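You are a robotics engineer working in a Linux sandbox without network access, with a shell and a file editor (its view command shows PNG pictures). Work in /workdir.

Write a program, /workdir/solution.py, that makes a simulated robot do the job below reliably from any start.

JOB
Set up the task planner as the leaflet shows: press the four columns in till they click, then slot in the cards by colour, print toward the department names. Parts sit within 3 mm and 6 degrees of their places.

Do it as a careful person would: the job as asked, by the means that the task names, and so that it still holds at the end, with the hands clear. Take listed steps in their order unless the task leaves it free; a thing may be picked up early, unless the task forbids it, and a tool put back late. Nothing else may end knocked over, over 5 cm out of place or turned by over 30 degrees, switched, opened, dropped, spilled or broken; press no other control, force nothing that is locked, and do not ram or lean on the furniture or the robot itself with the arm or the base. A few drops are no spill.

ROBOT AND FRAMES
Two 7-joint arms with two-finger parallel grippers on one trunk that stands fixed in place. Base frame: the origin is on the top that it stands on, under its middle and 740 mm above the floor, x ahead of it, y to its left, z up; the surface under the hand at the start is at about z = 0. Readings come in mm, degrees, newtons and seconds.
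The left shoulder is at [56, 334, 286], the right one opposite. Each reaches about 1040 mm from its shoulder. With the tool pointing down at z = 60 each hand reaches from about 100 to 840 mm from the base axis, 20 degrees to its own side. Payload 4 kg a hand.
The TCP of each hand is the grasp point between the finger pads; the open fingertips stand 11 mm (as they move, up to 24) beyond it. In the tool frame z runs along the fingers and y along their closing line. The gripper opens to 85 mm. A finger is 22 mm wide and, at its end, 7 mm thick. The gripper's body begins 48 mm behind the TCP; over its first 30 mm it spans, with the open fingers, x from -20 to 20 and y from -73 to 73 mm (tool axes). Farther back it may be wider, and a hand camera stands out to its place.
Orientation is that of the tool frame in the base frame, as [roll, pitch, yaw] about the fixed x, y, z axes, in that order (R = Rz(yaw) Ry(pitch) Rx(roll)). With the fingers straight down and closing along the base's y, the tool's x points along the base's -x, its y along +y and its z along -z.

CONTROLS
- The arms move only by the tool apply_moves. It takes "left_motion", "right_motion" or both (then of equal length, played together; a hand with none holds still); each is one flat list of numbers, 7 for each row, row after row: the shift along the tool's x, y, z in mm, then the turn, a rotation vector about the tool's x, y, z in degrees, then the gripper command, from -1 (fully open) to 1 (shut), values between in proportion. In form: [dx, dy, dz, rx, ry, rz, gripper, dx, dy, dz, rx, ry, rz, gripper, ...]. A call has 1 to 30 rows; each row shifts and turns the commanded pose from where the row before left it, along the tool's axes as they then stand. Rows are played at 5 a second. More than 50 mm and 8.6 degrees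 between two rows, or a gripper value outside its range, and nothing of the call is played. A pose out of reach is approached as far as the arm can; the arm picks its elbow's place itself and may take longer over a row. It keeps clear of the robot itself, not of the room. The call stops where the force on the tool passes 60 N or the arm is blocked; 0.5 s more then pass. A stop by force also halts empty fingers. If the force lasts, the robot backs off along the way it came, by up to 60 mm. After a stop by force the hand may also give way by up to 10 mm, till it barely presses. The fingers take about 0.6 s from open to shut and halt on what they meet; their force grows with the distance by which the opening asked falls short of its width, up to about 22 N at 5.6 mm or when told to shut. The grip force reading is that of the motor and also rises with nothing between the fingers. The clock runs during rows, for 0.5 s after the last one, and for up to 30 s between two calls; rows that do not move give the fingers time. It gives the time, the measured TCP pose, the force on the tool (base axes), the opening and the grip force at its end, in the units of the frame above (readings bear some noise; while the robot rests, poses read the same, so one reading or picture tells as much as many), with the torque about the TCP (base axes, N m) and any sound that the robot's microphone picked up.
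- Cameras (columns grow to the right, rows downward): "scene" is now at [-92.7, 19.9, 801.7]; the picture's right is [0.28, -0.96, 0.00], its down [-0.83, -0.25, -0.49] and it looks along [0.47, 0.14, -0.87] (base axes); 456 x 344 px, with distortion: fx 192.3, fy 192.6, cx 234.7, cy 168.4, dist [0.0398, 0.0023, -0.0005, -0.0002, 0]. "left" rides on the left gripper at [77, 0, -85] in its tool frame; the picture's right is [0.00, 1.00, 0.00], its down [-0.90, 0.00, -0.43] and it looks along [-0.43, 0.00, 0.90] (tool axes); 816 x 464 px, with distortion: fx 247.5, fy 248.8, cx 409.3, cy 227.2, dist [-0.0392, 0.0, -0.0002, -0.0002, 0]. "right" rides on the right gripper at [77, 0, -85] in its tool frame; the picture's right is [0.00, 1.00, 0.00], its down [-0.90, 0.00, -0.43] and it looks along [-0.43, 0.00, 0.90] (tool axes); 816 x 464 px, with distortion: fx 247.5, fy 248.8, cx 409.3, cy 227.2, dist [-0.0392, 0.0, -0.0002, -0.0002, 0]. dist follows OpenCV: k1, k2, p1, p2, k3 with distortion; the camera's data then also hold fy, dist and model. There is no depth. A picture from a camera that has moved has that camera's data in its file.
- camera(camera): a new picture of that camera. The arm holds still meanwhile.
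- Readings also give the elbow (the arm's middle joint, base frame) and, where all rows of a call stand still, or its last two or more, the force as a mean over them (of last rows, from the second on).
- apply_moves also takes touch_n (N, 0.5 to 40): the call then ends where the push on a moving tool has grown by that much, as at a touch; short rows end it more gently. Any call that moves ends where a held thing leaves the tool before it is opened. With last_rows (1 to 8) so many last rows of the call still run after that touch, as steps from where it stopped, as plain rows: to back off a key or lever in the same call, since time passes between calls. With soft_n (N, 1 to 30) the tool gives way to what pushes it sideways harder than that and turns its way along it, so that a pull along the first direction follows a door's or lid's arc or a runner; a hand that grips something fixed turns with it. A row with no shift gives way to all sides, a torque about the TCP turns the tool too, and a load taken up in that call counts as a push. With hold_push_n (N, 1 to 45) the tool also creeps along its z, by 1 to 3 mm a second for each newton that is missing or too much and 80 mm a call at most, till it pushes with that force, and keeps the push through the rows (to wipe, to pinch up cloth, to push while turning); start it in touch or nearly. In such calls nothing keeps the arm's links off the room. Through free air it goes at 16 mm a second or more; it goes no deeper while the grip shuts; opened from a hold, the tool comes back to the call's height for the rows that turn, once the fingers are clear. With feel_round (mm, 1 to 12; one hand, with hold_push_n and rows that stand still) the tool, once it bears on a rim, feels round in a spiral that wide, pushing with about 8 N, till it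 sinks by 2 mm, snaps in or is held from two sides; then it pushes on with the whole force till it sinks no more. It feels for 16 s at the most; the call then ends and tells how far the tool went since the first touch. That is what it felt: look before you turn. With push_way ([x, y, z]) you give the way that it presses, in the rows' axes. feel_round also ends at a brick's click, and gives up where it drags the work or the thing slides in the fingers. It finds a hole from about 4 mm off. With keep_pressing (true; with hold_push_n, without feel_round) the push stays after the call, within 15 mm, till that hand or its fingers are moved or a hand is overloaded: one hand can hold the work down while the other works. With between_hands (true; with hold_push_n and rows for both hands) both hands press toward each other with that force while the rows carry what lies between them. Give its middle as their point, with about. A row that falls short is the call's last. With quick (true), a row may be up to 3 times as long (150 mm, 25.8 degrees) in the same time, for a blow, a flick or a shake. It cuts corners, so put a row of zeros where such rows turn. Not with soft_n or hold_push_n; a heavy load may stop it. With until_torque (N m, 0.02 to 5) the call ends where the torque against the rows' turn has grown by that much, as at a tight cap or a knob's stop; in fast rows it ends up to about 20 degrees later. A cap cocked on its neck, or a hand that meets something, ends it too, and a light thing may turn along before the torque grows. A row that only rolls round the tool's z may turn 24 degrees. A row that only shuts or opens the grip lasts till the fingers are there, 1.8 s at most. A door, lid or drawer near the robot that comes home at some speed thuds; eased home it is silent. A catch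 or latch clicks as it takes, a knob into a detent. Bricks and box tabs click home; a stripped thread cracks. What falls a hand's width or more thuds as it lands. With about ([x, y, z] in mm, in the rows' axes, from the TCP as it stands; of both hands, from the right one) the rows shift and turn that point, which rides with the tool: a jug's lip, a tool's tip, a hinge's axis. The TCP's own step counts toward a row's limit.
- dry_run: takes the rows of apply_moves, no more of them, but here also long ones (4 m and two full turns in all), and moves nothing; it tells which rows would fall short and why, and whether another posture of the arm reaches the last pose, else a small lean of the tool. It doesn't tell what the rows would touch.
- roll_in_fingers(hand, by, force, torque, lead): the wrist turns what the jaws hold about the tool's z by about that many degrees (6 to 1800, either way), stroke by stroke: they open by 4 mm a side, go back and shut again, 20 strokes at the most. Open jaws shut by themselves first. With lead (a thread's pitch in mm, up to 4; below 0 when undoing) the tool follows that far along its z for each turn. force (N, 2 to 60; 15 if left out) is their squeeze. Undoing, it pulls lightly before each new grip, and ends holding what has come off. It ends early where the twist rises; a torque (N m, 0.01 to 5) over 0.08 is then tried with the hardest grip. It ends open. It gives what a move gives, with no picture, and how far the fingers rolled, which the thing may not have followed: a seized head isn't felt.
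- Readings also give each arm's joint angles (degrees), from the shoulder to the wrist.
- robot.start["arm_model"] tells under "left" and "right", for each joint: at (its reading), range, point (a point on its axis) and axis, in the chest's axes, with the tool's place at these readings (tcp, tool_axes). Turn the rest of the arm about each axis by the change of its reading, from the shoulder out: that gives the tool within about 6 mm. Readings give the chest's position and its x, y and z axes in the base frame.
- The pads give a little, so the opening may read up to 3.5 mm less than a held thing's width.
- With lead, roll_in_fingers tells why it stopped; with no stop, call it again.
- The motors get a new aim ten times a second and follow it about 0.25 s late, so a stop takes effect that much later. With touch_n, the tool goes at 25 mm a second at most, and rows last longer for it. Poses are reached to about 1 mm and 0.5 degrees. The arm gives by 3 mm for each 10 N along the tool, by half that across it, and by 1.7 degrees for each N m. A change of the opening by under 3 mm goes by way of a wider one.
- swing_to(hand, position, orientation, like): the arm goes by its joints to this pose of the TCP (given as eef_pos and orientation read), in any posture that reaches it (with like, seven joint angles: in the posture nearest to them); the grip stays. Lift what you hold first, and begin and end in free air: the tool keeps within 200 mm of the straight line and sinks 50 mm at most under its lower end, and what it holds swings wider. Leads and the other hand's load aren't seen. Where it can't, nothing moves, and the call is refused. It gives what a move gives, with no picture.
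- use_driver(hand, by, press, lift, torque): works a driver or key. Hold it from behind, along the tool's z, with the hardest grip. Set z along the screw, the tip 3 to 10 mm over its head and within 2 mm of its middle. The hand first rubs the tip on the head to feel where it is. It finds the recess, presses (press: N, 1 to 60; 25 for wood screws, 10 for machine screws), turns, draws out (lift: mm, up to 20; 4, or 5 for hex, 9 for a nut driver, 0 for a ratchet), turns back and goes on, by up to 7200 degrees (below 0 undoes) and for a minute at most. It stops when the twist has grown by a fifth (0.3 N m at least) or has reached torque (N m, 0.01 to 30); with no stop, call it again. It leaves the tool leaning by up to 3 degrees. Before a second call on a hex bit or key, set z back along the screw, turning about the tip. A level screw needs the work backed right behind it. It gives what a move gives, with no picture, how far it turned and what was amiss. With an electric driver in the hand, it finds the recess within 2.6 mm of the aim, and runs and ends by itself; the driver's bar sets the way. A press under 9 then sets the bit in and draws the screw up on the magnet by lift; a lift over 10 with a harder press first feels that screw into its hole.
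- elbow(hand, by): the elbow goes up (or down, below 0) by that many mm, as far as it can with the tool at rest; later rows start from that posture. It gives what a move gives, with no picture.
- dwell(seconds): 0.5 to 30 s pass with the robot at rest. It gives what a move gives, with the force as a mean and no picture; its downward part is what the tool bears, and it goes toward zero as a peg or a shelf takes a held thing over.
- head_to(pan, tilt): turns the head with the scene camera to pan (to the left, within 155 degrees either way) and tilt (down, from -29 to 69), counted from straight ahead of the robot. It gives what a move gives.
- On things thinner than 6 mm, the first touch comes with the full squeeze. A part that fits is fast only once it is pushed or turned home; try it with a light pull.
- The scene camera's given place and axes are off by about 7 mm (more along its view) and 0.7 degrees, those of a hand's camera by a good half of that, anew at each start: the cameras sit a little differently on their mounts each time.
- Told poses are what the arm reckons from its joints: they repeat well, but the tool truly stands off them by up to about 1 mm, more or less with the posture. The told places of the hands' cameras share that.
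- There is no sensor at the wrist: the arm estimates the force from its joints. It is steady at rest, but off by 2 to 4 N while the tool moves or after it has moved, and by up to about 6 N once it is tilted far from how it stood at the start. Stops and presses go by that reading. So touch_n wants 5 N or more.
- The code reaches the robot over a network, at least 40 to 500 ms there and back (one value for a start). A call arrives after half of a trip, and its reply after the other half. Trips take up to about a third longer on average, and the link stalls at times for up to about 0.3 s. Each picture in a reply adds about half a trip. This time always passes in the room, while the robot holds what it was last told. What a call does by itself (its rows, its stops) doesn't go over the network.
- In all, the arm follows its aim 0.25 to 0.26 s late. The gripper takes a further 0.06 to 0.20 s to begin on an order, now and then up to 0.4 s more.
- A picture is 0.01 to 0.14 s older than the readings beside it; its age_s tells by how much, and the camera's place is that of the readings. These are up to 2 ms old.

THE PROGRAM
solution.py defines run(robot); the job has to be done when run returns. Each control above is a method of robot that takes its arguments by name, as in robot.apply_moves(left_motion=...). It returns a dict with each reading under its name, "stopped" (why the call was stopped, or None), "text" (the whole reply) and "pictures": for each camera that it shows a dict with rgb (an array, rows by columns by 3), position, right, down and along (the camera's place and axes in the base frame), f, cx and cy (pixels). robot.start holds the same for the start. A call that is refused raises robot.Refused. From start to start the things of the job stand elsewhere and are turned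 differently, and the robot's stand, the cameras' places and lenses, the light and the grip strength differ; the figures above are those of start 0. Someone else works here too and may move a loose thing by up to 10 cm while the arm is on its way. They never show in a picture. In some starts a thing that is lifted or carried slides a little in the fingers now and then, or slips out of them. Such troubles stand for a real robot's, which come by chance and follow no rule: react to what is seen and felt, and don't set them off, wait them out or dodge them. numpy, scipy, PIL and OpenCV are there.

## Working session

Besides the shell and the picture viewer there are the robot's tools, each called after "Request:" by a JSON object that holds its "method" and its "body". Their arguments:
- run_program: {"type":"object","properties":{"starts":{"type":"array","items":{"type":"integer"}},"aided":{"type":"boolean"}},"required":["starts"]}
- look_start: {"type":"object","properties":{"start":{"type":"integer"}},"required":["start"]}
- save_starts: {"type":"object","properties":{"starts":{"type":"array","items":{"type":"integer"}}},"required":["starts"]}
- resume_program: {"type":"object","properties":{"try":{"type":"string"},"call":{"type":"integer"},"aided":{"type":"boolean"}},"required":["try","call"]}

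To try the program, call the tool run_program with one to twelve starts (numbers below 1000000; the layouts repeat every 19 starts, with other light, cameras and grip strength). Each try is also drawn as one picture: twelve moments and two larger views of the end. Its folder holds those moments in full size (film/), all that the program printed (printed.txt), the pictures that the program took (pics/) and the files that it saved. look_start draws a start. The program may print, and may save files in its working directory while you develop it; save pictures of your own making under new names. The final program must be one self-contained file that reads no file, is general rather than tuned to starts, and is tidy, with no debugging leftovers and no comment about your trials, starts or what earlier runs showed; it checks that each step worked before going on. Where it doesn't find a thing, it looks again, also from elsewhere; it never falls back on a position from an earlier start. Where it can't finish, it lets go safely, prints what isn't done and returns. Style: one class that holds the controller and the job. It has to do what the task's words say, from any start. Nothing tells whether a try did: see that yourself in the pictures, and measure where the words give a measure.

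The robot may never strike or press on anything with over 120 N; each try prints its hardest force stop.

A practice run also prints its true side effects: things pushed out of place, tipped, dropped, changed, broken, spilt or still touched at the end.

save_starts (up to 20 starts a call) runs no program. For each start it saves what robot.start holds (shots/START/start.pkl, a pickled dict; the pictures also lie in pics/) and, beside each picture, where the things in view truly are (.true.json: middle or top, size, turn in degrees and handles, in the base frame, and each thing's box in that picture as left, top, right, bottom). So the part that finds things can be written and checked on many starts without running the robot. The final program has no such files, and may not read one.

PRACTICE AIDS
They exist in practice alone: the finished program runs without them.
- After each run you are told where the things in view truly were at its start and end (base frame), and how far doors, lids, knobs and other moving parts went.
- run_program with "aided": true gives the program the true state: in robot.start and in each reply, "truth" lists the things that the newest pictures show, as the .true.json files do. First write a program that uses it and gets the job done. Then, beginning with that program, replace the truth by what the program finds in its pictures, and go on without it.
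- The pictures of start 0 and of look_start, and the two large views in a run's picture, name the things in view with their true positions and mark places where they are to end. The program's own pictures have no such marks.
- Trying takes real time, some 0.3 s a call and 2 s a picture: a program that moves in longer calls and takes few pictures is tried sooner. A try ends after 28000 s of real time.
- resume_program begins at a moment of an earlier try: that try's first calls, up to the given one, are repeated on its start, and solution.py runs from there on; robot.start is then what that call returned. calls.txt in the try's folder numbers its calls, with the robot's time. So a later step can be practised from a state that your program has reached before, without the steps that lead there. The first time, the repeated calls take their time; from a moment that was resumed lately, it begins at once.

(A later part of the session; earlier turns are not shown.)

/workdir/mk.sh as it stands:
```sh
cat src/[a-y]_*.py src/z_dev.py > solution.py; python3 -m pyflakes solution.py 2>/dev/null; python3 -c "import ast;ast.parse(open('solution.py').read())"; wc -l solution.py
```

Request:
{"method": "run_program", "body": {"starts": [200,201,202,203,204,205,206,207,208,209]}}

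```text
start 200: the program ran to its end; ended at 1420 s after 623 calls; force stops 0; side effects: none; picture: runs/029_start200/film.png
truly, at the start (base frame, mm): planner base middle [320.0, 203.0, 8.0], turned -85.0 degrees; red planner card middle [265.0, -75.0, 36.0], turned -90.0 degrees; yellow planner card middle [199.0, -145.0, 36.0], turned -90.0 degrees; blue planner card middle [331.0, -5.0, 36.0], turned -90.0 degrees; green planner card middle [232.0, -145.0, 36.0], turned -90.0 degrees; red planner card middle [199.0, -5.0, 36.0], turned -90.0 degrees; red planner card middle [298.0, -75.0, 36.0], turned -90.0 degrees; green planner card middle [331.0, -145.0, 36.0], turned -90.0 degrees; yellow planner card middle [232.0, -5.0, 36.0], turned -90.0 degrees; yellow planner card middle [265.0, -145.0, 36.0], turned -90.0 degrees; blue planner card middle [199.0, -75.0, 36.0], turned -90.0 degrees; green planner card middle [331.0, -75.0, 36.0], turned -90.0 degrees; green planner card middle [265.0, -5.0, 36.0], turned -90.0 degrees; blue planner card middle [298.0, -145.0, 36.0], turned -90.0 degrees; yellow planner card middle [232.0, -75.0, 36.0], turned -90.0 degrees; red planner card middle [298.0, -5.0, 36.0], turned -90.0 degrees
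truly, at the end (base frame, mm): planner base middle [320.0, 203.0, 8.0], turned -85.0 degrees; red planner card middle [344.0, 242.0, 72.0], turned -84.0 degrees; yellow planner card middle [293.0, 165.0, 44.0], turned -85.0 degrees; blue planner card middle [280.0, 308.0, 44.0], turned -85.0 degrees; green planner card middle [387.0, 101.0, 86.0], turned -85.0 degrees; red planner card middle [299.0, 93.0, 44.0], turned -85.0 degrees; red planner card middle [367.0, 316.0, 86.0], turned -85.0 degrees; green planner card middle [329.0, 96.0, 58.0], turned -85.0 degrees; yellow planner card middle [357.0, 99.0, 72.0], turned -85.0 degrees; yellow planner card middle [308.0, 311.0, 58.0], turned -85.0 degrees; blue planner card middle [315.0, 239.0, 58.0], turned -85.0 degrees; green planner card middle [351.0, 171.0, 72.0], turned -85.0 degrees; green planner card middle [322.0, 167.0, 58.0], turned -85.0 degrees; blue planner card middle [380.0, 173.0, 86.0], turned -84.0 degrees; yellow planner card middle [373.0, 245.0, 86.0], turned -85.0 degrees; red planner card middle [337.0, 314.0, 72.0], turned -85.0 degrees
The planner is set up.

start 201: the program ran to its end; ended at 963 s after 541 calls; force stops 0; side effects: none; picture: runs/029_start201/film.png
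truly, at the start (base frame, mm): planner base middle [364.0, 123.0, 8.0], turned -85.0 degrees; red planner card middle [307.0, -171.0, 36.0], turned -84.0 degrees; yellow planner card middle [249.0, -247.0, 36.0], turned -84.0 degrees; blue planner card middle [366.0, -94.0, 36.0], turned -84.0 degrees; green planner card middle [282.0, -244.0, 36.0], turned -84.0 degrees; red planner card middle [234.0, -108.0, 36.0], turned -84.0 degrees; red planner card middle [340.0, -167.0, 36.0], turned -84.0 degrees; green planner card middle [380.0, -233.0, 36.0], turned -84.0 degrees; yellow planner card middle [267.0, -104.0, 36.0], turned -84.0 degrees; yellow planner card middle [314.0, -240.0, 36.0], turned -84.0 degrees; blue planner card middle [242.0, -177.0, 36.0], turned -84.0 degrees; green planner card middle [373.0, -164.0, 36.0], turned -84.0 degrees; green planner card middle [300.0, -101.0, 36.0], turned -84.0 degrees; blue planner card middle [347.0, -237.0, 36.0], turned -84.0 degrees; yellow planner card middle [274.0, -174.0, 36.0], turned -84.0 degrees; red planner card middle [333.0, -98.0, 36.0], turned -84.0 degrees
truly, at the end (base frame, mm): planner base middle [364.0, 123.0, 8.0], turned -85.0 degrees; red planner card middle [410.0, 236.0, 86.0], turned -84.0 degrees; yellow planner card middle [338.0, 85.0, 44.0], turned -84.0 degrees; blue planner card middle [324.0, 228.0, 44.0], turned -84.0 degrees; green planner card middle [373.0, 15.0, 58.0], turned -84.0 degrees; red planner card middle [344.0, 13.0, 44.0], turned -85.0 degrees; red planner card middle [382.0, 233.0, 72.0], turned -85.0 degrees; green planner card middle [431.0, 21.0, 86.0], turned -84.0 degrees; yellow planner card middle [353.0, 230.0, 58.0], turned -85.0 degrees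; yellow planner card middle [402.0, 18.0, 72.0], turned -84.0 degrees; blue planner card middle [424.0, 93.0, 86.0], turned -85.0 degrees; green planner card middle [367.0, 87.0, 58.0], turned -85.0 degrees; green planner card middle [395.0, 90.0, 72.0], turned -85.0 degrees; blue planner card middle [360.0, 159.0, 58.0], turned -85.0 degrees; yellow planner card middle [418.0, 164.0, 86.0], turned -84.0 degrees; red planner card middle [388.0, 161.0, 72.0], turned -85.0 degrees
The planner is set up.

start 202: the program ran to its end; ended at 1167 s after 540 calls; force stops 0; side effects: none; picture: runs/029_start202/film.png
truly, at the start (base frame, mm): planner base middle [327.0, 54.0, 8.0], turned -94.0 degrees; red planner card middle [315.0, -225.0, 36.0], turned -90.0 degrees; yellow planner card middle [249.0, -295.0, 36.0], turned -90.0 degrees; blue planner card middle [381.0, -155.0, 36.0], turned -90.0 degrees; green planner card middle [282.0, -295.0, 36.0], turned -90.0 degrees; red planner card middle [249.0, -155.0, 36.0], turned -90.0 degrees; red planner card middle [348.0, -225.0, 36.0], turned -90.0 degrees; green planner card middle [381.0, -295.0, 36.0], turned -90.0 degrees; yellow planner card middle [282.0, -155.0, 36.0], turned -90.0 degrees; yellow planner card middle [315.0, -295.0, 36.0], turned -90.0 degrees; blue planner card middle [249.0, -225.0, 36.0], turned -90.0 degrees; green planner card middle [381.0, -225.0, 36.0], turned -90.0 degrees; green planner card middle [315.0, -155.0, 36.0], turned -90.0 degrees; blue planner card middle [348.0, -295.0, 36.0], turned -90.0 degrees; yellow planner card middle [282.0, -225.0, 36.0], turned -90.0 degrees; red planner card middle [348.0, -155.0, 36.0], turned -90.0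 degrees
truly, at the end (base frame, mm): planner base middle [327.0, 54.0, 8.0], turned -94.0 degrees; red planner card middle [357.0, 88.0, 72.0], turned -94.0 degrees; yellow planner card middle [334.0, 162.0, 58.0], turned -95.0 degrees; blue planner card middle [328.0, 90.0, 58.0], turned -95.0 degrees; green planner card middle [353.0, 16.0, 72.0], turned -94.0 degrees; red planner card middle [290.0, -51.0, 44.0], turned -95.0 degrees; red planner card middle [392.0, 158.0, 86.0], turned -94.0 degrees; green planner card middle [318.0, -54.0, 58.0], turned -94.0 degrees; yellow planner card middle [387.0, 86.0, 86.0], turned -94.0 degrees; yellow planner card middle [295.0, 21.0, 44.0], turned -94.0 degrees; blue planner card middle [381.0, 14.0, 86.0], turned -94.0 degrees; green planner card middle [376.0, -58.0, 86.0], turned -94.0 degrees; green planner card middle [324.0, 18.0, 58.0], turned -93.0 degrees; blue planner card middle [305.0, 164.0, 44.0], turned -94.0 degrees; yellow planner card middle [347.0, -56.0, 72.0], turned -94.0 degrees; red planner card middle [363.0, 160.0, 72.0], turned -95.0 degrees
The planner is set up.

start 203: the program ran to its end; ended at 1230 s after 600 calls; force stops 0; side effects: none; picture: runs/029_start203/film.png
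truly, at the start (base frame, mm): planner base middle [281.0, 203.0, 8.0], turned -88.0 degrees; red planner card middle [254.0, -74.0, 36.0], turned -86.0 degrees; yellow planner card middle [193.0, -147.0, 36.0], turned -86.0 degrees; blue planner card middle [316.0, 0.0, 36.0], turned -86.0 degrees; green planner card middle [226.0, -145.0, 36.0], turned -86.0 degrees; red planner card middle [184.0, -8.0, 36.0], turned -86.0 degrees; red planner card middle [287.0, -72.0, 36.0], turned -86.0 degrees; green planner card middle [324.0, -139.0, 36.0], turned -86.0 degrees; yellow planner card middle [217.0, -6.0, 36.0], turned -86.0 degrees; yellow planner card middle [258.0, -143.0, 36.0], turned -86.0 degrees; blue planner card middle [188.0, -78.0, 36.0], turned -86.0 degrees; green planner card middle [320.0, -69.0, 36.0], turned -86.0 degrees; green planner card middle [250.0, -4.0, 36.0], turned -86.0 degrees; blue planner card middle [291.0, -141.0, 36.0], turned -86.0 degrees; yellow planner card middle [221.0, -76.0, 36.0], turned -86.0 degrees; red planner card middle [283.0, -2.0, 36.0], turned -86.0 degrees
truly, at the end (base frame, mm): planner base middle [281.0, 203.0, 8.0], turned -88.0 degrees; red planner card middle [334.0, 313.0, 86.0], turned -88.0 degrees; yellow planner card middle [337.0, 241.0, 86.0], turned -88.0 degrees; blue planner card middle [248.0, 310.0, 44.0], turned -88.0 degrees; green planner card middle [281.0, 167.0, 58.0], turned -88.0 degrees; red planner card middle [255.0, 94.0, 44.0], turned -88.0 degrees; red planner card middle [308.0, 240.0, 72.0], turned -88.0 degrees; green planner card middle [310.0, 168.0, 72.0], turned -88.0 degrees; yellow planner card middle [313.0, 97.0, 72.0], turned -88.0 degrees; yellow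 planner card middle [253.0, 165.0, 44.0], turned -88.0 degrees; blue planner card middle [339.0, 169.0, 86.0], turned -88.0 degrees; green planner card middle [342.0, 97.0, 86.0], turned -88.0 degrees; green planner card middle [284.0, 95.0, 58.0], turned -88.0 degrees; blue planner card middle [278.0, 239.0, 58.0], turned -88.0 degrees; yellow planner card middle [277.0, 311.0, 58.0], turned -88.0 degrees; red planner card middle [305.0, 312.0, 72.0], turned -88.0 degrees
The planner is set up.

start 204: the program ran to its end; ended at 1012 s after 556 calls; force stops 0; side effects: none; picture: runs/029_start204/film.png
truly, at the start (base frame, mm): planner base middle [359.0, 123.0, 8.0], turned -82.0 degrees; red planner card middle [298.0, -189.0, 36.0], turned -87.0 degrees; yellow planner card middle [236.0, -263.0, 36.0], turned -87.0 degrees; blue planner card middle [361.0, -116.0, 36.0], turned -87.0 degrees; green planner card middle [269.0, -261.0, 36.0], turned -87.0 degrees; red planner card middle [229.0, -123.0, 36.0], turned -87.0 degrees; red planner card middle [331.0, -188.0, 36.0], turned -87.0 degrees; green planner card middle [368.0, -256.0, 36.0], turned -87.0 degrees; yellow planner card middle [262.0, -121.0, 36.0], turned -87.0 degrees; yellow planner card middle [302.0, -259.0, 36.0], turned -87.0 degrees; blue planner card middle [232.0, -193.0, 36.0], turned -87.0 degrees; green planner card middle [364.0, -186.0, 36.0], turned -87.0 degrees; green planner card middle [295.0, -120.0, 36.0], turned -87.0 degrees; blue planner card middle [335.0, -258.0, 36.0], turned -87.0 degrees; yellow planner card middle [265.0, -191.0, 36.0], turned -87.0 degrees; red planner card middle [328.0, -118.0, 36.0], turned -87.0 degrees
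truly, at the end (base frame, mm): planner base middle [359.0, 123.0, 8.0], turned -82.0 degrees; red planner card middle [382.0, 162.0, 72.0], turned -82.0 degrees; yellow planner card middle [343.0, 230.0, 58.0], turned -82.0 degrees; blue planner card middle [315.0, 226.0, 44.0], turned -82.0 degrees; green planner card middle [373.0, 16.0, 58.0], turned -82.0 degrees; red planner card middle [345.0, 12.0, 44.0], turned -81.0 degrees; red planner card middle [401.0, 238.0, 86.0], turned -82.0 degrees; green planner card middle [392.0, 91.0, 72.0], turned -81.0 degrees; yellow planner card middle [411.0, 167.0, 86.0], turned -82.0 degrees; yellow planner card middle [402.0, 21.0, 72.0], turned -81.0 degrees; blue planner card middle [353.0, 158.0, 58.0], turned -82.0 degrees; green planner card middle [431.0, 25.0, 86.0], turned -82.0 degrees; green planner card middle [364.0, 88.0, 58.0], turned -82.0 degrees; blue planner card middle [421.0, 96.0, 86.0], turned -83.0 degrees; yellow planner card middle [334.0, 84.0, 44.0], turned -82.0 degrees; red planner card middle [372.0, 234.0, 72.0], turned -82.0 degrees
The planner is set up.

start 205: the program ran to its end; ended at 1019 s after 550 calls; force stops 0; side effects: none; picture: runs/029_start205/film.png
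truly, at the start (base frame, mm): planner base middle [238.0, 161.0, 8.0], turned -95.0 degrees; red planner card middle [265.0, -125.0, 36.0], turned -90.0 degrees; yellow planner card middle [199.0, -195.0, 36.0], turned -90.0 degrees; blue planner card middle [331.0, -55.0, 36.0], turned -90.0 degrees; green planner card middle [232.0, -195.0, 36.0], turned -90.0 degrees; red planner card middle [199.0, -55.0, 36.0], turned -90.0 degrees; red planner card middle [298.0, -125.0, 36.0], turned -90.0 degrees; green planner card middle [331.0, -195.0, 36.0], turned -90.0 degrees; yellow planner card middle [232.0, -55.0, 36.0], turned -90.0 degrees; yellow planner card middle [265.0, -195.0, 36.0], turned -90.0 degrees; blue planner card middle [199.0, -125.0, 36.0], turned -90.0 degrees; green planner card middle [331.0, -125.0, 36.0], turned -90.0 degrees; green planner card middle [265.0, -55.0, 36.0], turned -90.0 degrees; blue planner card middle [298.0, -195.0, 36.0], turned -90.0 degrees; yellow planner card middle [232.0, -125.0, 36.0], turned -90.0 degrees; red planner card middle [298.0, -55.0, 36.0], turned -90.0 degrees
truly, at the end (base frame, mm): planner base middle [238.0, 161.0, 8.0], turned -95.0 degrees; red planner card middle [199.0, 56.0, 44.0], turned -95.0 degrees; yellow planner card middle [204.0, 128.0, 44.0], turned -95.0 degrees; blue planner card middle [216.0, 271.0, 44.0], turned -95.0 degrees; green planner card middle [263.0, 123.0, 72.0], turned -94.0 degrees; red planner card middle [275.0, 267.0, 72.0], turned -95.0 degrees; red planner card middle [303.0, 264.0, 86.0], turned -93.0 degrees; green planner card middle [286.0, 49.0, 86.0], turned -95.0 degrees; yellow planner card middle [245.0, 269.0, 58.0], turned -95.0 degrees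; yellow planner card middle [297.0, 193.0, 86.0], turned -94.0 degrees; blue planner card middle [291.0, 120.0, 86.0], turned -95.0 degrees; green planner card middle [234.0, 125.0, 58.0], turned -94.0 degrees; green planner card middle [228.0, 54.0, 58.0], turned -95.0 degrees; blue planner card middle [240.0, 197.0, 58.0], turned -95.0 degrees; yellow planner card middle [257.0, 51.0, 72.0], turned -95.0 degrees; red planner card middle [268.0, 194.0, 72.0], turned -95.0 degrees
The planner is set up.

start 206: the program ran to its end; ended at 653 s after 270 calls; force stops 0; side effects: none; picture: runs/029_start206/film.png
truly, at the start (base frame, mm): planner base middle [331.0, 114.0, 8.0], turned -8.0 degrees; red planner card middle [299.0, -176.0, 36.0], turned -88.0 degrees; yellow planner card middle [235.0, -248.0, 36.0], turned -88.0 degrees; blue planner card middle [363.0, -105.0, 36.0], turned -88.0 degrees; green planner card middle [268.0, -247.0, 36.0], turned -88.0 degrees; red planner card middle [231.0, -108.0, 36.0], turned -88.0 degrees; red planner card middle [332.0, -175.0, 36.0], turned -88.0 degrees; green planner card middle [367.0, -244.0, 36.0], turned -88.0 degrees; yellow planner card middle [264.0, -107.0, 36.0], turned -88.0 degrees; yellow planner card middle [301.0, -246.0, 36.0], turned -88.0 degrees; blue planner card middle [233.0, -178.0, 36.0], turned -88.0 degrees; green planner card middle [365.0, -175.0, 36.0], turned -88.0 degrees; green planner card middle [297.0, -106.0, 36.0], turned -88.0 degrees; blue planner card middle [334.0, -245.0, 36.0], turned -88.0 degrees; yellow planner card middle [266.0, -177.0, 36.0], turned -88.0 degrees; red planner card middle [330.0, -105.0, 36.0], turned -88.0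 degrees
truly, at the end (base frame, mm): planner base middle [331.0, 114.0, 8.0], turned -8.0 degrees; red planner card middle [299.0, -176.0, 36.0], turned -88.0 degrees; yellow planner card middle [235.0, -248.0, 36.0], turned -88.0 degrees; blue planner card middle [363.0, -105.0, 36.0], turned -88.0 degrees; green planner card middle [268.0, -247.0, 36.0], turned -88.0 degrees; red planner card middle [231.0, -108.0, 36.0], turned -88.0 degrees; red planner card middle [332.0, -175.0, 36.0], turned -88.0 degrees; green planner card middle [367.0, -244.0, 36.0], turned -88.0 degrees; yellow planner card middle [264.0, -107.0, 36.0], turned -88.0 degrees; yellow planner card middle [301.0, -246.0, 36.0], turned -88.0 degrees; blue planner card middle [233.0, -178.0, 36.0], turned -88.0 degrees; green planner card middle [365.0, -175.0, 36.0], turned -88.0 degrees; green planner card middle [297.0, -106.0, 36.0], turned -88.0 degrees; blue planner card middle [334.0, -245.0, 36.0], turned -88.0 degrees; yellow planner card middle [266.0, -177.0, 36.0], turned -88.0 degrees; red planner card middle [330.0, -105.0, 36.0], turned -88.0 degrees
Stopped: a dropped column could not be picked up
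Not done: no column in pocket 1; no cards slotted in

start 207: the program ran to its end; ended at 1148 s after 544 calls; force stops 0; side effects: none; picture: runs/029_start207/film.png
truly, at the start (base frame, mm): planner base middle [273.0, 115.0, 8.0], turned 160.0 degrees; red planner card middle [302.0, -176.0, 36.0], turned -84.0 degrees; yellow planner card middle [244.0, -253.0, 36.0], turned -84.0 degrees; blue planner card middle [360.0, -99.0, 36.0], turned -84.0 degrees; green planner card middle [277.0, -249.0, 36.0], turned -84.0 degrees; red planner card middle [229.0, -114.0, 36.0], turned -84.0 degrees; red planner card middle [335.0, -172.0, 36.0], turned -84.0 degrees; green planner card middle [376.0, -238.0, 36.0], turned -84.0 degrees; yellow planner card middle [262.0, -110.0, 36.0], turned -84.0 degrees; yellow planner card middle [310.0, -246.0, 36.0], turned -84.0 degrees; blue planner card middle [237.0, -183.0, 36.0], turned -84.0 degrees; green planner card middle [368.0, -169.0, 36.0], turned -84.0 degrees; green planner card middle [295.0, -106.0, 36.0], turned -84.0 degrees; blue planner card middle [343.0, -242.0, 36.0], turned -84.0 degrees; yellow planner card middle [270.0, -180.0, 36.0], turned -84.0 degrees; red planner card middle [328.0, -103.0, 36.0], turned -84.0 degrees
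truly, at the end (base frame, mm): planner base middle [273.0, 115.0, 8.0], turned 160.0 degrees; red planner card middle [355.0, 24.0, 86.0], turned 160.0 degrees; yellow planner card middle [249.0, 155.0, 44.0], turned 161.0 degrees; blue planner card middle [306.0, 104.0, 58.0], turned 160.0 degrees; green planner card middle [240.0, 128.0, 58.0], turned 160.0 degrees; red planner card middle [297.0, 76.0, 72.0], turned 160.0 degrees; red planner card middle [181.0, 180.0, 44.0], turned 160.0 degrees; green planner card middle [152.0, 98.0, 86.0], turned 160.0 degrees; yellow planner card middle [288.0, 49.0, 86.0], turned 160.0 degrees; yellow planner card middle [375.0, 79.0, 58.0], turned 161.0 degrees; blue planner card middle [219.0, 73.0, 86.0], turned 160.0 degrees; green planner card middle [172.0, 152.0, 58.0], turned 160.0 degrees; green planner card middle [230.0, 100.0, 72.0], turned 160.0 degrees; blue planner card middle [384.0, 106.0, 44.0], turned 160.0 degrees; yellow planner card middle [162.0, 125.0, 72.0], turned 160.0 degrees; red planner card middle [365.0, 52.0, 72.0], turned 160.0 degrees
The planner is set up.

start 208: the program ran to its end; ended at 1087 s after 570 calls; force stops 0; side effects: none; picture: runs/029_start208/film.png
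truly, at the start (base frame, mm): planner base middle [378.0, 128.0, 8.0], turned -90.0 degrees; red planner card middle [305.0, -160.0, 36.0], turned -91.0 degrees; yellow planner card middle [238.0, -229.0, 36.0], turned -91.0 degrees; blue planner card middle [372.0, -90.0, 36.0], turned -91.0 degrees; green planner card middle [271.0, -229.0, 36.0], turned -91.0 degrees; red planner card middle [240.0, -89.0, 36.0], turned -91.0 degrees; red planner card middle [338.0, -160.0, 36.0], turned -91.0 degrees; green planner card middle [370.0, -230.0, 36.0], turned -91.0 degrees; yellow planner card middle [273.0, -89.0, 36.0], turned -91.0 degrees; yellow planner card middle [304.0, -230.0, 36.0], turned -91.0 degrees; blue planner card middle [239.0, -159.0, 36.0], turned -91.0 degrees; green planner card middle [371.0, -160.0, 36.0], turned -91.0 degrees; green planner card middle [306.0, -90.0, 36.0], turned -91.0 degrees; blue planner card middle [337.0, -230.0, 36.0], turned -91.0 degrees; yellow planner card middle [272.0, -159.0, 36.0], turned -91.0 degrees; red planner card middle [339.0, -90.0, 36.0], turned -91.0 degrees
truly, at the end (base frame, mm): planner base middle [378.0, 128.0, 8.0], turned -90.0 degrees; red planner card middle [348.0, 19.0, 44.0], turned -91.0 degrees; yellow planner card middle [349.0, 91.0, 44.0], turned -90.0 degrees; blue planner card middle [435.0, 91.0, 86.0], turned -90.0 degrees; green planner card middle [378.0, 92.0, 58.0], turned -90.0 degrees; red planner card middle [436.0, 235.0, 86.0], turned -91.0 degrees; red planner card middle [407.0, 236.0, 72.0], turned -90.0 degrees; green planner card middle [406.0, 92.0, 72.0], turned -90.0 degrees; yellow planner card middle [436.0, 163.0, 86.0], turned -90.0 degrees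; yellow planner card middle [406.0, 19.0, 72.0], turned -90.0 degrees; blue planner card middle [377.0, 164.0, 58.0], turned -90.0 degrees; green planner card middle [436.0, 20.0, 86.0], turned -90.0 degrees; green planner card middle [377.0, 20.0, 58.0], turned -91.0 degrees; blue planner card middle [458.0, -93.0, 1.0], turned -19.0 degrees; yellow planner card middle [378.0, 235.0, 58.0], turned -91.0 degrees; red planner card middle [407.0, 163.0, 72.0], turned -90.0 degrees
Not done: no card home in column 1, row 1

start 209: the program ran to its end; ended at 1172 s after 544 calls; force stops 0; side effects: none; picture: runs/029_start209/film.png
truly, at the start (base frame, mm): planner base middle [286.0, 140.0, 8.0], turned 170.0 degrees; red planner card middle [296.0, -151.0, 36.0], turned -96.0 degrees; yellow planner card middle [224.0, -215.0, 36.0], turned -96.0 degrees; blue planner card middle [369.0, -88.0, 36.0], turned -96.0 degrees; green planner card middle [257.0, -218.0, 36.0], turned -96.0 degrees; red planner card middle [238.0, -75.0, 36.0], turned -96.0 degrees; red planner card middle [329.0, -155.0, 36.0], turned -96.0 degrees; green planner card middle [355.0, -228.0, 36.0], turned -96.0 degrees; yellow planner card middle [270.0, -79.0, 36.0], turned -96.0 degrees; yellow planner card middle [289.0, -221.0, 36.0], turned -96.0 degrees; blue planner card middle [231.0, -145.0, 36.0], turned -96.0 degrees; green planner card middle [362.0, -158.0, 36.0], turned -96.0 degrees; green planner card middle [303.0, -82.0, 36.0], turned -96.0 degrees; blue planner card middle [322.0, -224.0, 36.0], turned -96.0 degrees; yellow planner card middle [264.0, -148.0, 36.0], turned -96.0 degrees; red planner card middle [336.0, -85.0, 36.0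], turned -96.0 degrees
truly, at the end (base frame, mm): planner base middle [286.0, 140.0, 8.0], turned 170.0 degrees; red planner card middle [316.0, 106.0, 72.0], turned 170.0 degrees; yellow planner card middle [312.0, 78.0, 86.0], turned 170.0 degrees; blue planner card middle [397.0, 150.0, 44.0], turned 170.0 degrees; green planner card middle [170.0, 103.0, 86.0], turned 170.0 degrees; red planner card middle [382.0, 65.0, 86.0], turned 170.0 degrees; red planner card middle [387.0, 93.0, 72.0], turned 170.0 degrees; green planner card middle [246.0, 119.0, 72.0], turned 170.0 degrees; yellow planner card middle [256.0, 176.0, 44.0], turned 170.0 degrees; yellow planner card middle [175.0, 132.0, 72.0], turned 170.0 degrees; blue planner card middle [322.0, 134.0, 58.0], turned 170.0 degrees; green planner card middle [251.0, 147.0, 58.0], turned 169.0 degrees; green planner card middle [180.0, 160.0, 58.0], turned 170.0 degrees; blue planner card middle [240.0, 90.0, 86.0], turned 169.0 degrees; yellow planner card middle [393.0, 121.0, 58.0], turned 169.0 degrees; red planner card middle [185.0, 189.0, 44.0], turned 170.0 degrees
The planner is set up.
```

View /workdir/runs/029_start206/film.png

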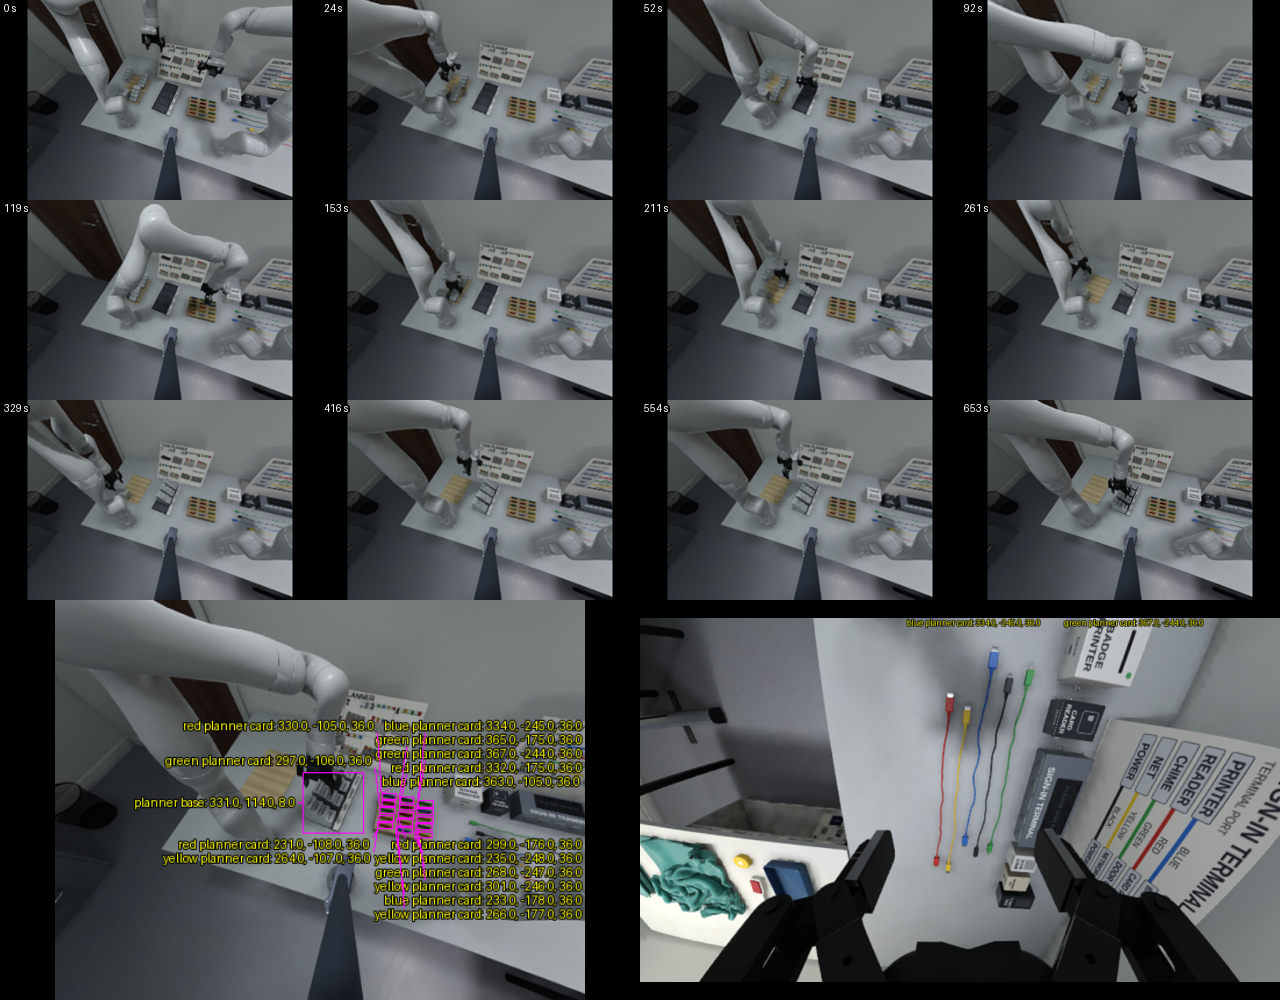

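```bash
cd /workdir; sed -n '135,270p' runs/029_start206/calls.txt | awk '{printf "%s:%s:%s ", $1,int($2),substr($4,1,2)}'; echo; ls runs/029_start206/pics | grep png | tr '\n' ' '; cat runs/029_start206/pics/$(ls runs/029_start206/pics | grep json | tail -1)
```

```text
135:340:ap 136:342:ap 137:345:ap 138:346:ap 139:352:sw 140:354:ap 141:354:ca 142:358:ap 143:359:ap 144:364:sw 145:366:ap 146:366:ca 147:374:sw 148:375:ap 149:376:ca 150:387:sw 151:389:ap 152:389:ca 153:393:sw 154:394:ap 155:395:ca 156:403:sw 157:404:ap 158:404:ca 159:416:sw 160:417:ap 161:418:ca 162:421:ap 163:423:ap 164:430:sw 165:431:ap 166:432:ca 167:434:ap 168:434:ca 169:436:ap 170:438:ap 171:440:ap 172:441:ap 173:443:ap 174:444:ap 175:445:ca 176:447:ap 177:448:ca 178:450:ap 179:451:ap 180:453:ap 181:454:ap 182:456:ap 183:459:sw 184:460:ap 185:461:ca 186:469:sw 187:470:ap 188:471:ca 189:482:sw 190:483:ap 191:484:ca 192:489:ap 193:490:ap 194:497:sw 195:498:ap 196:499:ca 197:501:ap 198:501:ca 199:503:ap 200:506:ap 201:507:ap 202:508:ap 203:510:ap 204:511:ap 205:512:ca 206:514:ap 207:515:ca 208:517:ap 209:519:ap 210:520:ap 211:521:ap 212:525:sw 213:526:ap 214:527:ca 215:535:sw 216:536:ap 217:537:ca 218:548:sw 219:549:ap 220:550:ca 221:553:ap 222:555:ap 223:562:sw 224:563:ap 225:563:ca 226:566:ap 227:566:ca 228:568:ap 229:570:ap 230:571:ap 231:573:ap 232:575:ap 233:576:ap 234:577:ca 235:579:ap 236:579:ca 237:581:ap 238:583:ap 239:584:ap 240:586:ap 241:589:sw 242:590:ap 243:591:ca 244:599:sw 245:600:ap 246:600:ca 247:612:sw 248:613:ap 249:614:ca 250:618:ap 251:620:ap 252:626:sw 253:628:ap 254:628:ca 255:630:ap 256:631:ca 257:633:ap 258:634:ap 259:636:ap 260:638:ap 261:639:ap 262:641:ap 263:642:ap 264:643:ca 265:645:ap 266:645:ca 267:647:ap 268:649:ap 269:651:ap 270:653:ap 
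000_left.png 000_right.png 000_scene.png 008_left.png 012_left.png 016_left.png 020_left.png 024_left.png 027_left.png 032_left.png 036_left.png 040_left.png 044_left.png 048_left.png 054_left.png 060_left.png 064_left.png 068_left.png 075_left.png 077_left.png 087_left.png 089_left.png 102_left.png 104_left.png 114_left.png 116_left.png 128_left.png 130_left.png 140_left.png 142_left.png 155_left.png 164_left.png 166_left.png 176_left.png 182_left.png 185_left.png 189_left.png 192_left.png 195_left.png 199_left.png 204_left.png 206_left.png 214_left.png 216_left.png 224_left.png 228_left.png 231_left.png 237_left.png 239_left.png 246_left.png 248_left.png 256_left.png 259_left.png 262_left.png 268_left.png 270_left.png 277_left.png 279_left.png 287_left.png 290_left.png 293_left.png 299_left.png 301_left.png 309_left.png 311_left.png {"position": [311.9, 132.1, 193.4], "right": [-0.106, -0.9944, -0.0039], "down": [-0.801, 0.083, 0.593], "along": [-0.5893, 0.0659, -0.8052], "f": 247.5, "cx": 409.3, "cy": 227.2, "fy": 248.8, "dist": [-0.0392, 0.0, -0.0002, -0.0002, 0], "model": "radial", "age_s": 0.108}
```

```bash
cd /workdir && cat > mont.py <<'EOF'
"""mont.py run scale cols [x0 x1 y0 y1 :] picnumbers -> o.png (turned upright)"""
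import sys,cv2,numpy as np
d,sc,cols,*r=sys.argv[1:]; sc=float(sc); cols=int(cols); box=(0,816,0,464)
if ':' in r: i=r.index(':'); box=tuple(map(int,r[:i])); r=r[i+1:]
ims=[]
for n in r:
    im=cv2.imread(f'runs/{d}/pics/{int(n):03d}_left.png')[::-1,::-1][box[2]:box[3],box[0]:box[1]]
    im=(255*(cv2.resize(im,None,fx=sc,fy=sc,interpolation=cv2.INTER_CUBIC)/255.)**.7).astype(np.uint8); cv2.putText(im,n,(5,25),0,.9,(0,0,255),2); ims.append(im)
ims+=[ims[0]*0]*(-len(ims)%cols)
cv2.imwrite('o.png',np.vstack([np.hstack(ims[i:i+cols]) for i in range(0,len(ims),cols)]))
EOF
sed -n '112,136p' runs/029_start206/calls.txt | awk '{printf "%s:%s:%s ", $1,int($2),substr($4,1,2)}'; python3 mont.py 029_start206 1.0 3 130 690 0 400 : 164 166 176 182 204 206 214 216 311
```

```text
112:289:ap 113:290:ap 114:295:ap 115:297:ap 116:299:ap 117:301:ap 118:303:ap 119:305:ap 120:310:sw 121:311:ap 122:312:ca 123:314:ap 124:318:ap 125:320:ap 126:322:ap 127:324:ap 128:329:sw 129:330:ap 130:331:ca 131:333:ap 132:333:ca 133:335:ap 134:337:ap 135:340:ap 136:342:ap 
```

View /workdir/o.png

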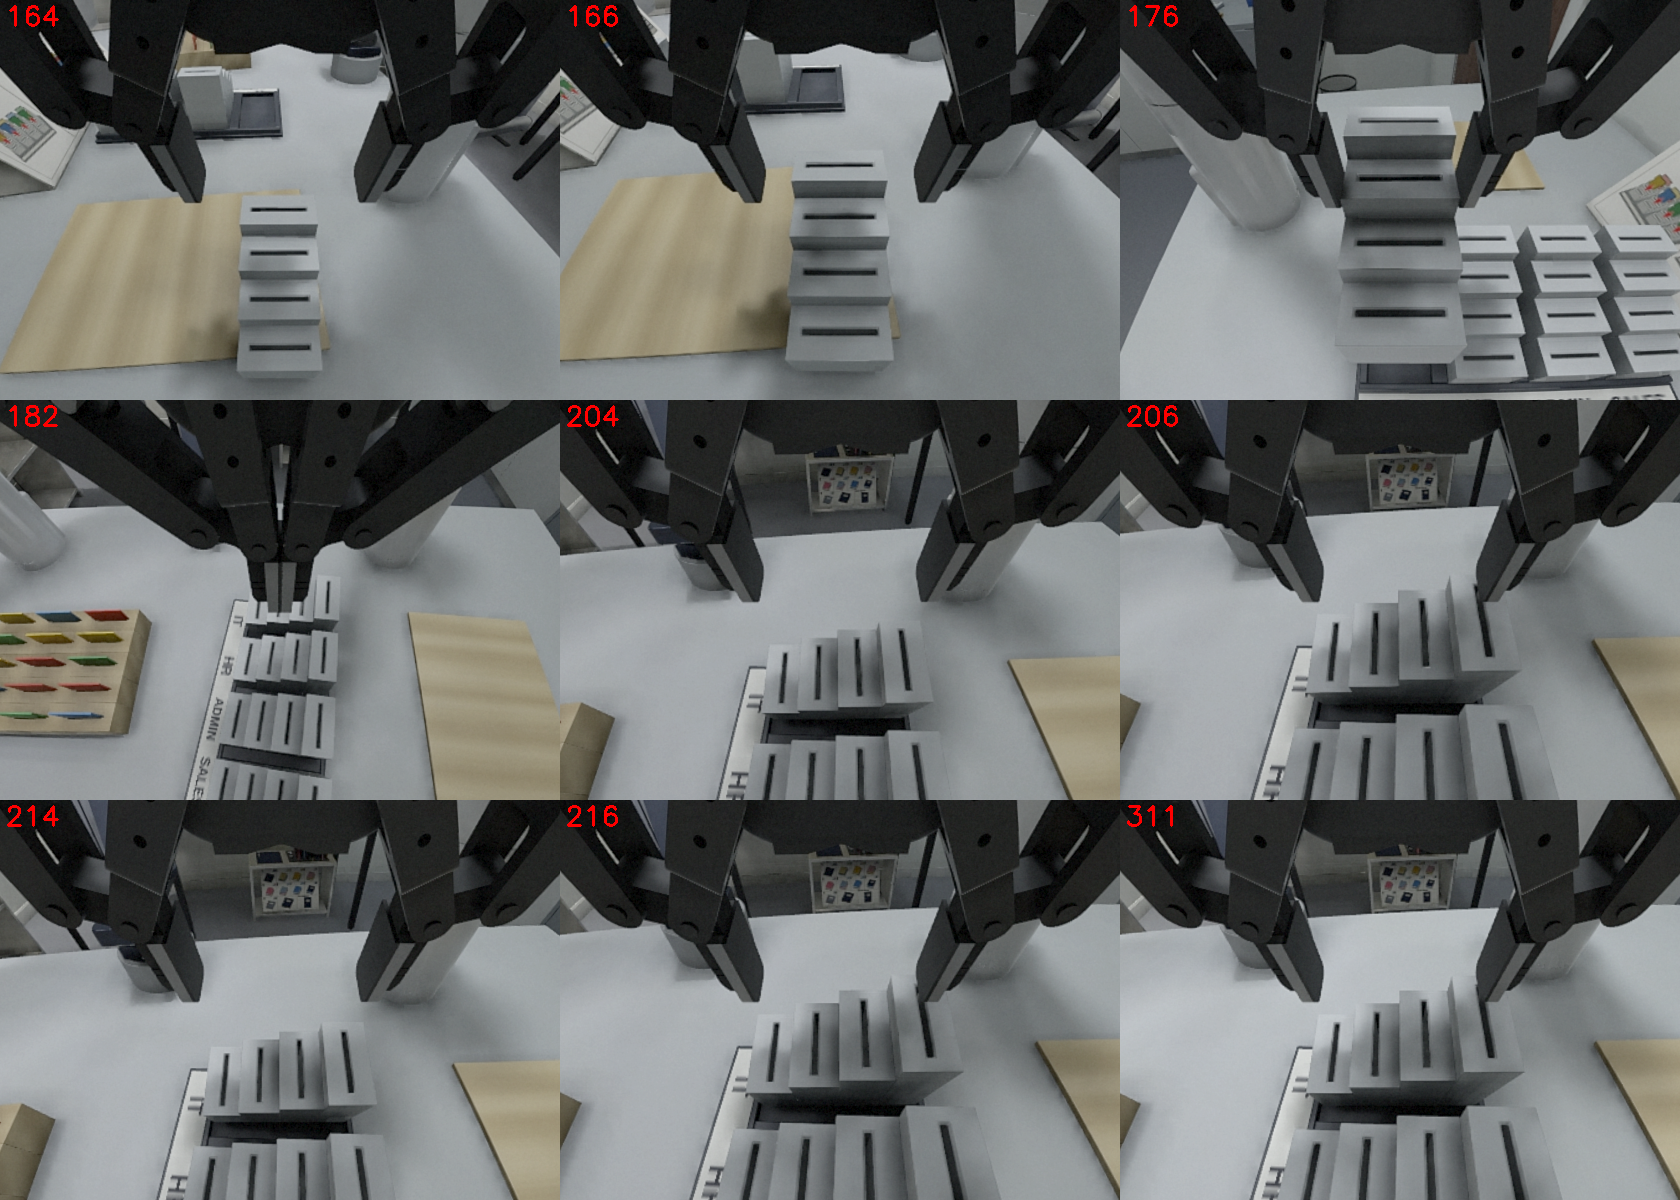

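```bash
cd /workdir && sed -n '465,570p' runs/029_start208/calls.txt | awk '{printf "%s:%s:%s ", $1,int($2),substr($4,1,2)}'; echo; ls runs/029_start208/pics | grep png | tail -28 | tr '\n' ' '; sh mk.sh
```

```text
465:907:ca 466:911:ap 467:911:ca 468:912:ap 469:917:ap 470:918:ap 471:919:ap 472:920:ap 473:924:ap 474:926:ap 475:927:ap 476:929:ap 477:932:sw 478:933:ap 479:933:ca 480:935:ap 481:937:ap 482:938:ap 483:940:ap 484:942:ap 485:945:sw 486:946:ap 487:946:ca 488:949:ap 489:949:ca 490:951:ap 491:956:ap 492:957:ap 493:958:ap 494:959:ap 495:964:ap 496:965:ap 497:966:ap 498:967:ap 499:969:sw 500:971:ap 501:971:ca 502:972:ap 503:973:ap 504:975:ap 505:977:ap 506:979:ap 507:980:ap 508:982:sw 509:983:ap 510:983:ca 511:986:ap 512:987:ca 513:988:ap 514:989:ap 515:993:ap 516:995:ap 517:996:ap 518:997:ap 519:1001:ap 520:1003:ap 521:1004:ap 522:1005:ap 523:1008:sw 524:1009:ap 525:1009:ca 526:1011:ap 527:1013:ap 528:1014:ap 529:1016:ap 530:1018:ap 531:1021:sw 532:1022:ap 533:1022:ca 534:1026:ap 535:1026:ca 536:1027:ap 537:1028:ap 538:1033:ap 539:1034:ap 540:1035:ap 541:1036:ap 542:1040:ap 543:1042:ap 544:1043:ap 545:1044:ap 546:1047:sw 547:1048:ap 548:1048:ca 549:1050:ap 550:1052:ap 551:1053:ap 552:1055:ap 553:1057:ap 554:1059:sw 555:1060:ap 556:1060:ca 557:1064:ap 558:1064:ca 559:1066:ap 560:1070:ap 561:1071:ap 562:1073:ap 563:1074:ap 564:1078:ap 565:1079:ap 566:1080:ap 567:1084:sw 568:1085:ap 569:1085:ca 570:1086:ap 
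412_left.png 414_left.png 427_left.png 435_left.png 437_left.png 450_left.png 458_left.png 460_left.png 474_left.png 482_left.png 491_left.png 493_left.png 506_left.png 514_left.png 516_left.png 528_left.png 537_left.png 539_left.png 551_left.png 560_left.png 563_left.png 576_left.png 584_left.png 586_left.png 600_left.png 608_left.png 610_left.png 621_left.png 1427 solution.py
```

Request:
{"method": "run_program", "body": {"starts": [206,208]}}

```text
start 206: the program ran to its end; ended at 1261 s after 549 calls; force stops 0; side effects: none; picture: runs/030_start206/film.png
truly, at the start (base frame, mm): planner base middle [331.0, 114.0, 8.0], turned -8.0 degrees; red planner card middle [299.0, -176.0, 36.0], turned -88.0 degrees; yellow planner card middle [235.0, -248.0, 36.0], turned -88.0 degrees; blue planner card middle [363.0, -105.0, 36.0], turned -88.0 degrees; green planner card middle [268.0, -247.0, 36.0], turned -88.0 degrees; red planner card middle [231.0, -108.0, 36.0], turned -88.0 degrees; red planner card middle [332.0, -175.0, 36.0], turned -88.0 degrees; green planner card middle [367.0, -244.0, 36.0], turned -88.0 degrees; yellow planner card middle [264.0, -107.0, 36.0], turned -88.0 degrees; yellow planner card middle [301.0, -246.0, 36.0], turned -88.0 degrees; blue planner card middle [233.0, -178.0, 36.0], turned -88.0 degrees; green planner card middle [365.0, -175.0, 36.0], turned -88.0 degrees; green planner card middle [297.0, -106.0, 36.0], turned -88.0 degrees; blue planner card middle [334.0, -245.0, 36.0], turned -88.0 degrees; yellow planner card middle [266.0, -177.0, 36.0], turned -88.0 degrees; red planner card middle [330.0, -105.0, 36.0], turned -88.0 degrees
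truly, at the end (base frame, mm): planner base middle [331.0, 114.0, 8.0], turned -8.0 degrees; red planner card middle [227.0, 155.0, 72.0], turned -7.0 degrees; yellow planner card middle [223.0, 127.0, 58.0], turned -8.0 degrees; blue planner card middle [219.0, 98.0, 44.0], turned -7.0 degrees; green planner card middle [445.0, 156.0, 86.0], turned -8.0 degrees; red planner card middle [232.0, 185.0, 86.0], turned -7.0 degrees; red planner card middle [299.0, 147.0, 72.0], turned -8.0 degrees; green planner card middle [370.0, 136.0, 72.0], turned -8.0 degrees; yellow planner card middle [362.0, 79.0, 44.0], turned -8.0 degrees; yellow planner card middle [303.0, 175.0, 86.0], turned -8.0 degrees; blue planner card middle [295.0, 117.0, 58.0], turned -8.0 degrees; green planner card middle [366.0, 108.0, 58.0], turned -8.0 degrees; green planner card middle [437.0, 98.0, 58.0], turned -8.0 degrees; blue planner card middle [373.0, 165.0, 86.0], turned -8.0 degrees; yellow planner card middle [441.0, 128.0, 72.0], turned -8.0 degrees; red planner card middle [434.0, 69.0, 44.0], turned -7.0 degrees
The planner is set up.
real 906 cpu 55 MB 289 sim 1260.3 calls 549 {'snap': 5, 'pop': 1, 'left the tool': 2, 'pick False': 2, 'short': 19, 'locate_': 1, 'press_at': 5}

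start 208: the program ran to its end; ended at 1197 s after 621 calls; force stops 0; side effects: none; picture: runs/030_start208/film.png
truly, at the start (base frame, mm): planner base middle [378.0, 128.0, 8.0], turned -90.0 degrees; red planner card middle [305.0, -160.0, 36.0], turned -91.0 degrees; yellow planner card middle [238.0, -229.0, 36.0], turned -91.0 degrees; blue planner card middle [372.0, -90.0, 36.0], turned -91.0 degrees; green planner card middle [271.0, -229.0, 36.0], turned -91.0 degrees; red planner card middle [240.0, -89.0, 36.0], turned -91.0 degrees; red planner card middle [338.0, -160.0, 36.0], turned -91.0 degrees; green planner card middle [370.0, -230.0, 36.0], turned -91.0 degrees; yellow planner card middle [273.0, -89.0, 36.0], turned -91.0 degrees; yellow planner card middle [304.0, -230.0, 36.0], turned -91.0 degrees; blue planner card middle [239.0, -159.0, 36.0], turned -91.0 degrees; green planner card middle [371.0, -160.0, 36.0], turned -91.0 degrees; green planner card middle [306.0, -90.0, 36.0], turned -91.0 degrees; blue planner card middle [337.0, -230.0, 36.0], turned -91.0 degrees; yellow planner card middle [272.0, -159.0, 36.0], turned -91.0 degrees; red planner card middle [339.0, -90.0, 36.0], turned -91.0 degrees
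truly, at the end (base frame, mm): planner base middle [378.0, 128.0, 8.0], turned -90.0 degrees; red planner card middle [407.0, 163.0, 72.0], turned -90.0 degrees; yellow planner card middle [406.0, 19.0, 72.0], turned -90.0 degrees; blue planner card middle [349.0, 236.0, 44.0], turned -90.0 degrees; green planner card middle [378.0, 91.0, 58.0], turned -90.0 degrees; red planner card middle [436.0, 235.0, 86.0], turned -90.0 degrees; red planner card middle [407.0, 235.0, 72.0], turned -90.0 degrees; green planner card middle [406.0, 92.0, 72.0], turned -90.0 degrees; yellow planner card middle [348.0, 92.0, 44.0], turned -91.0 degrees; yellow planner card middle [436.0, 164.0, 86.0], turned -90.0 degrees; blue planner card middle [378.0, 164.0, 58.0], turned -90.0 degrees; green planner card middle [435.0, 20.0, 86.0], turned -90.0 degrees; green planner card middle [377.0, 20.0, 58.0], turned -90.0 degrees; blue planner card middle [436.0, 92.0, 86.0], turned -90.0 degrees; yellow planner card middle [378.0, 236.0, 58.0], turned -90.0 degrees; red planner card middle [348.0, 20.0, 44.0], turned -90.0 degrees
The planner is set up.
real 911 cpu 80 MB 288 sim 1197.3 calls 621 {'snap': 6, 'pop': 2, 'left the tool': 2, 'sight False': 3, 'pick False': 2, 'insert False': 1, 'short': 18, 'locate_': 5, 'press_at': 6}
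```

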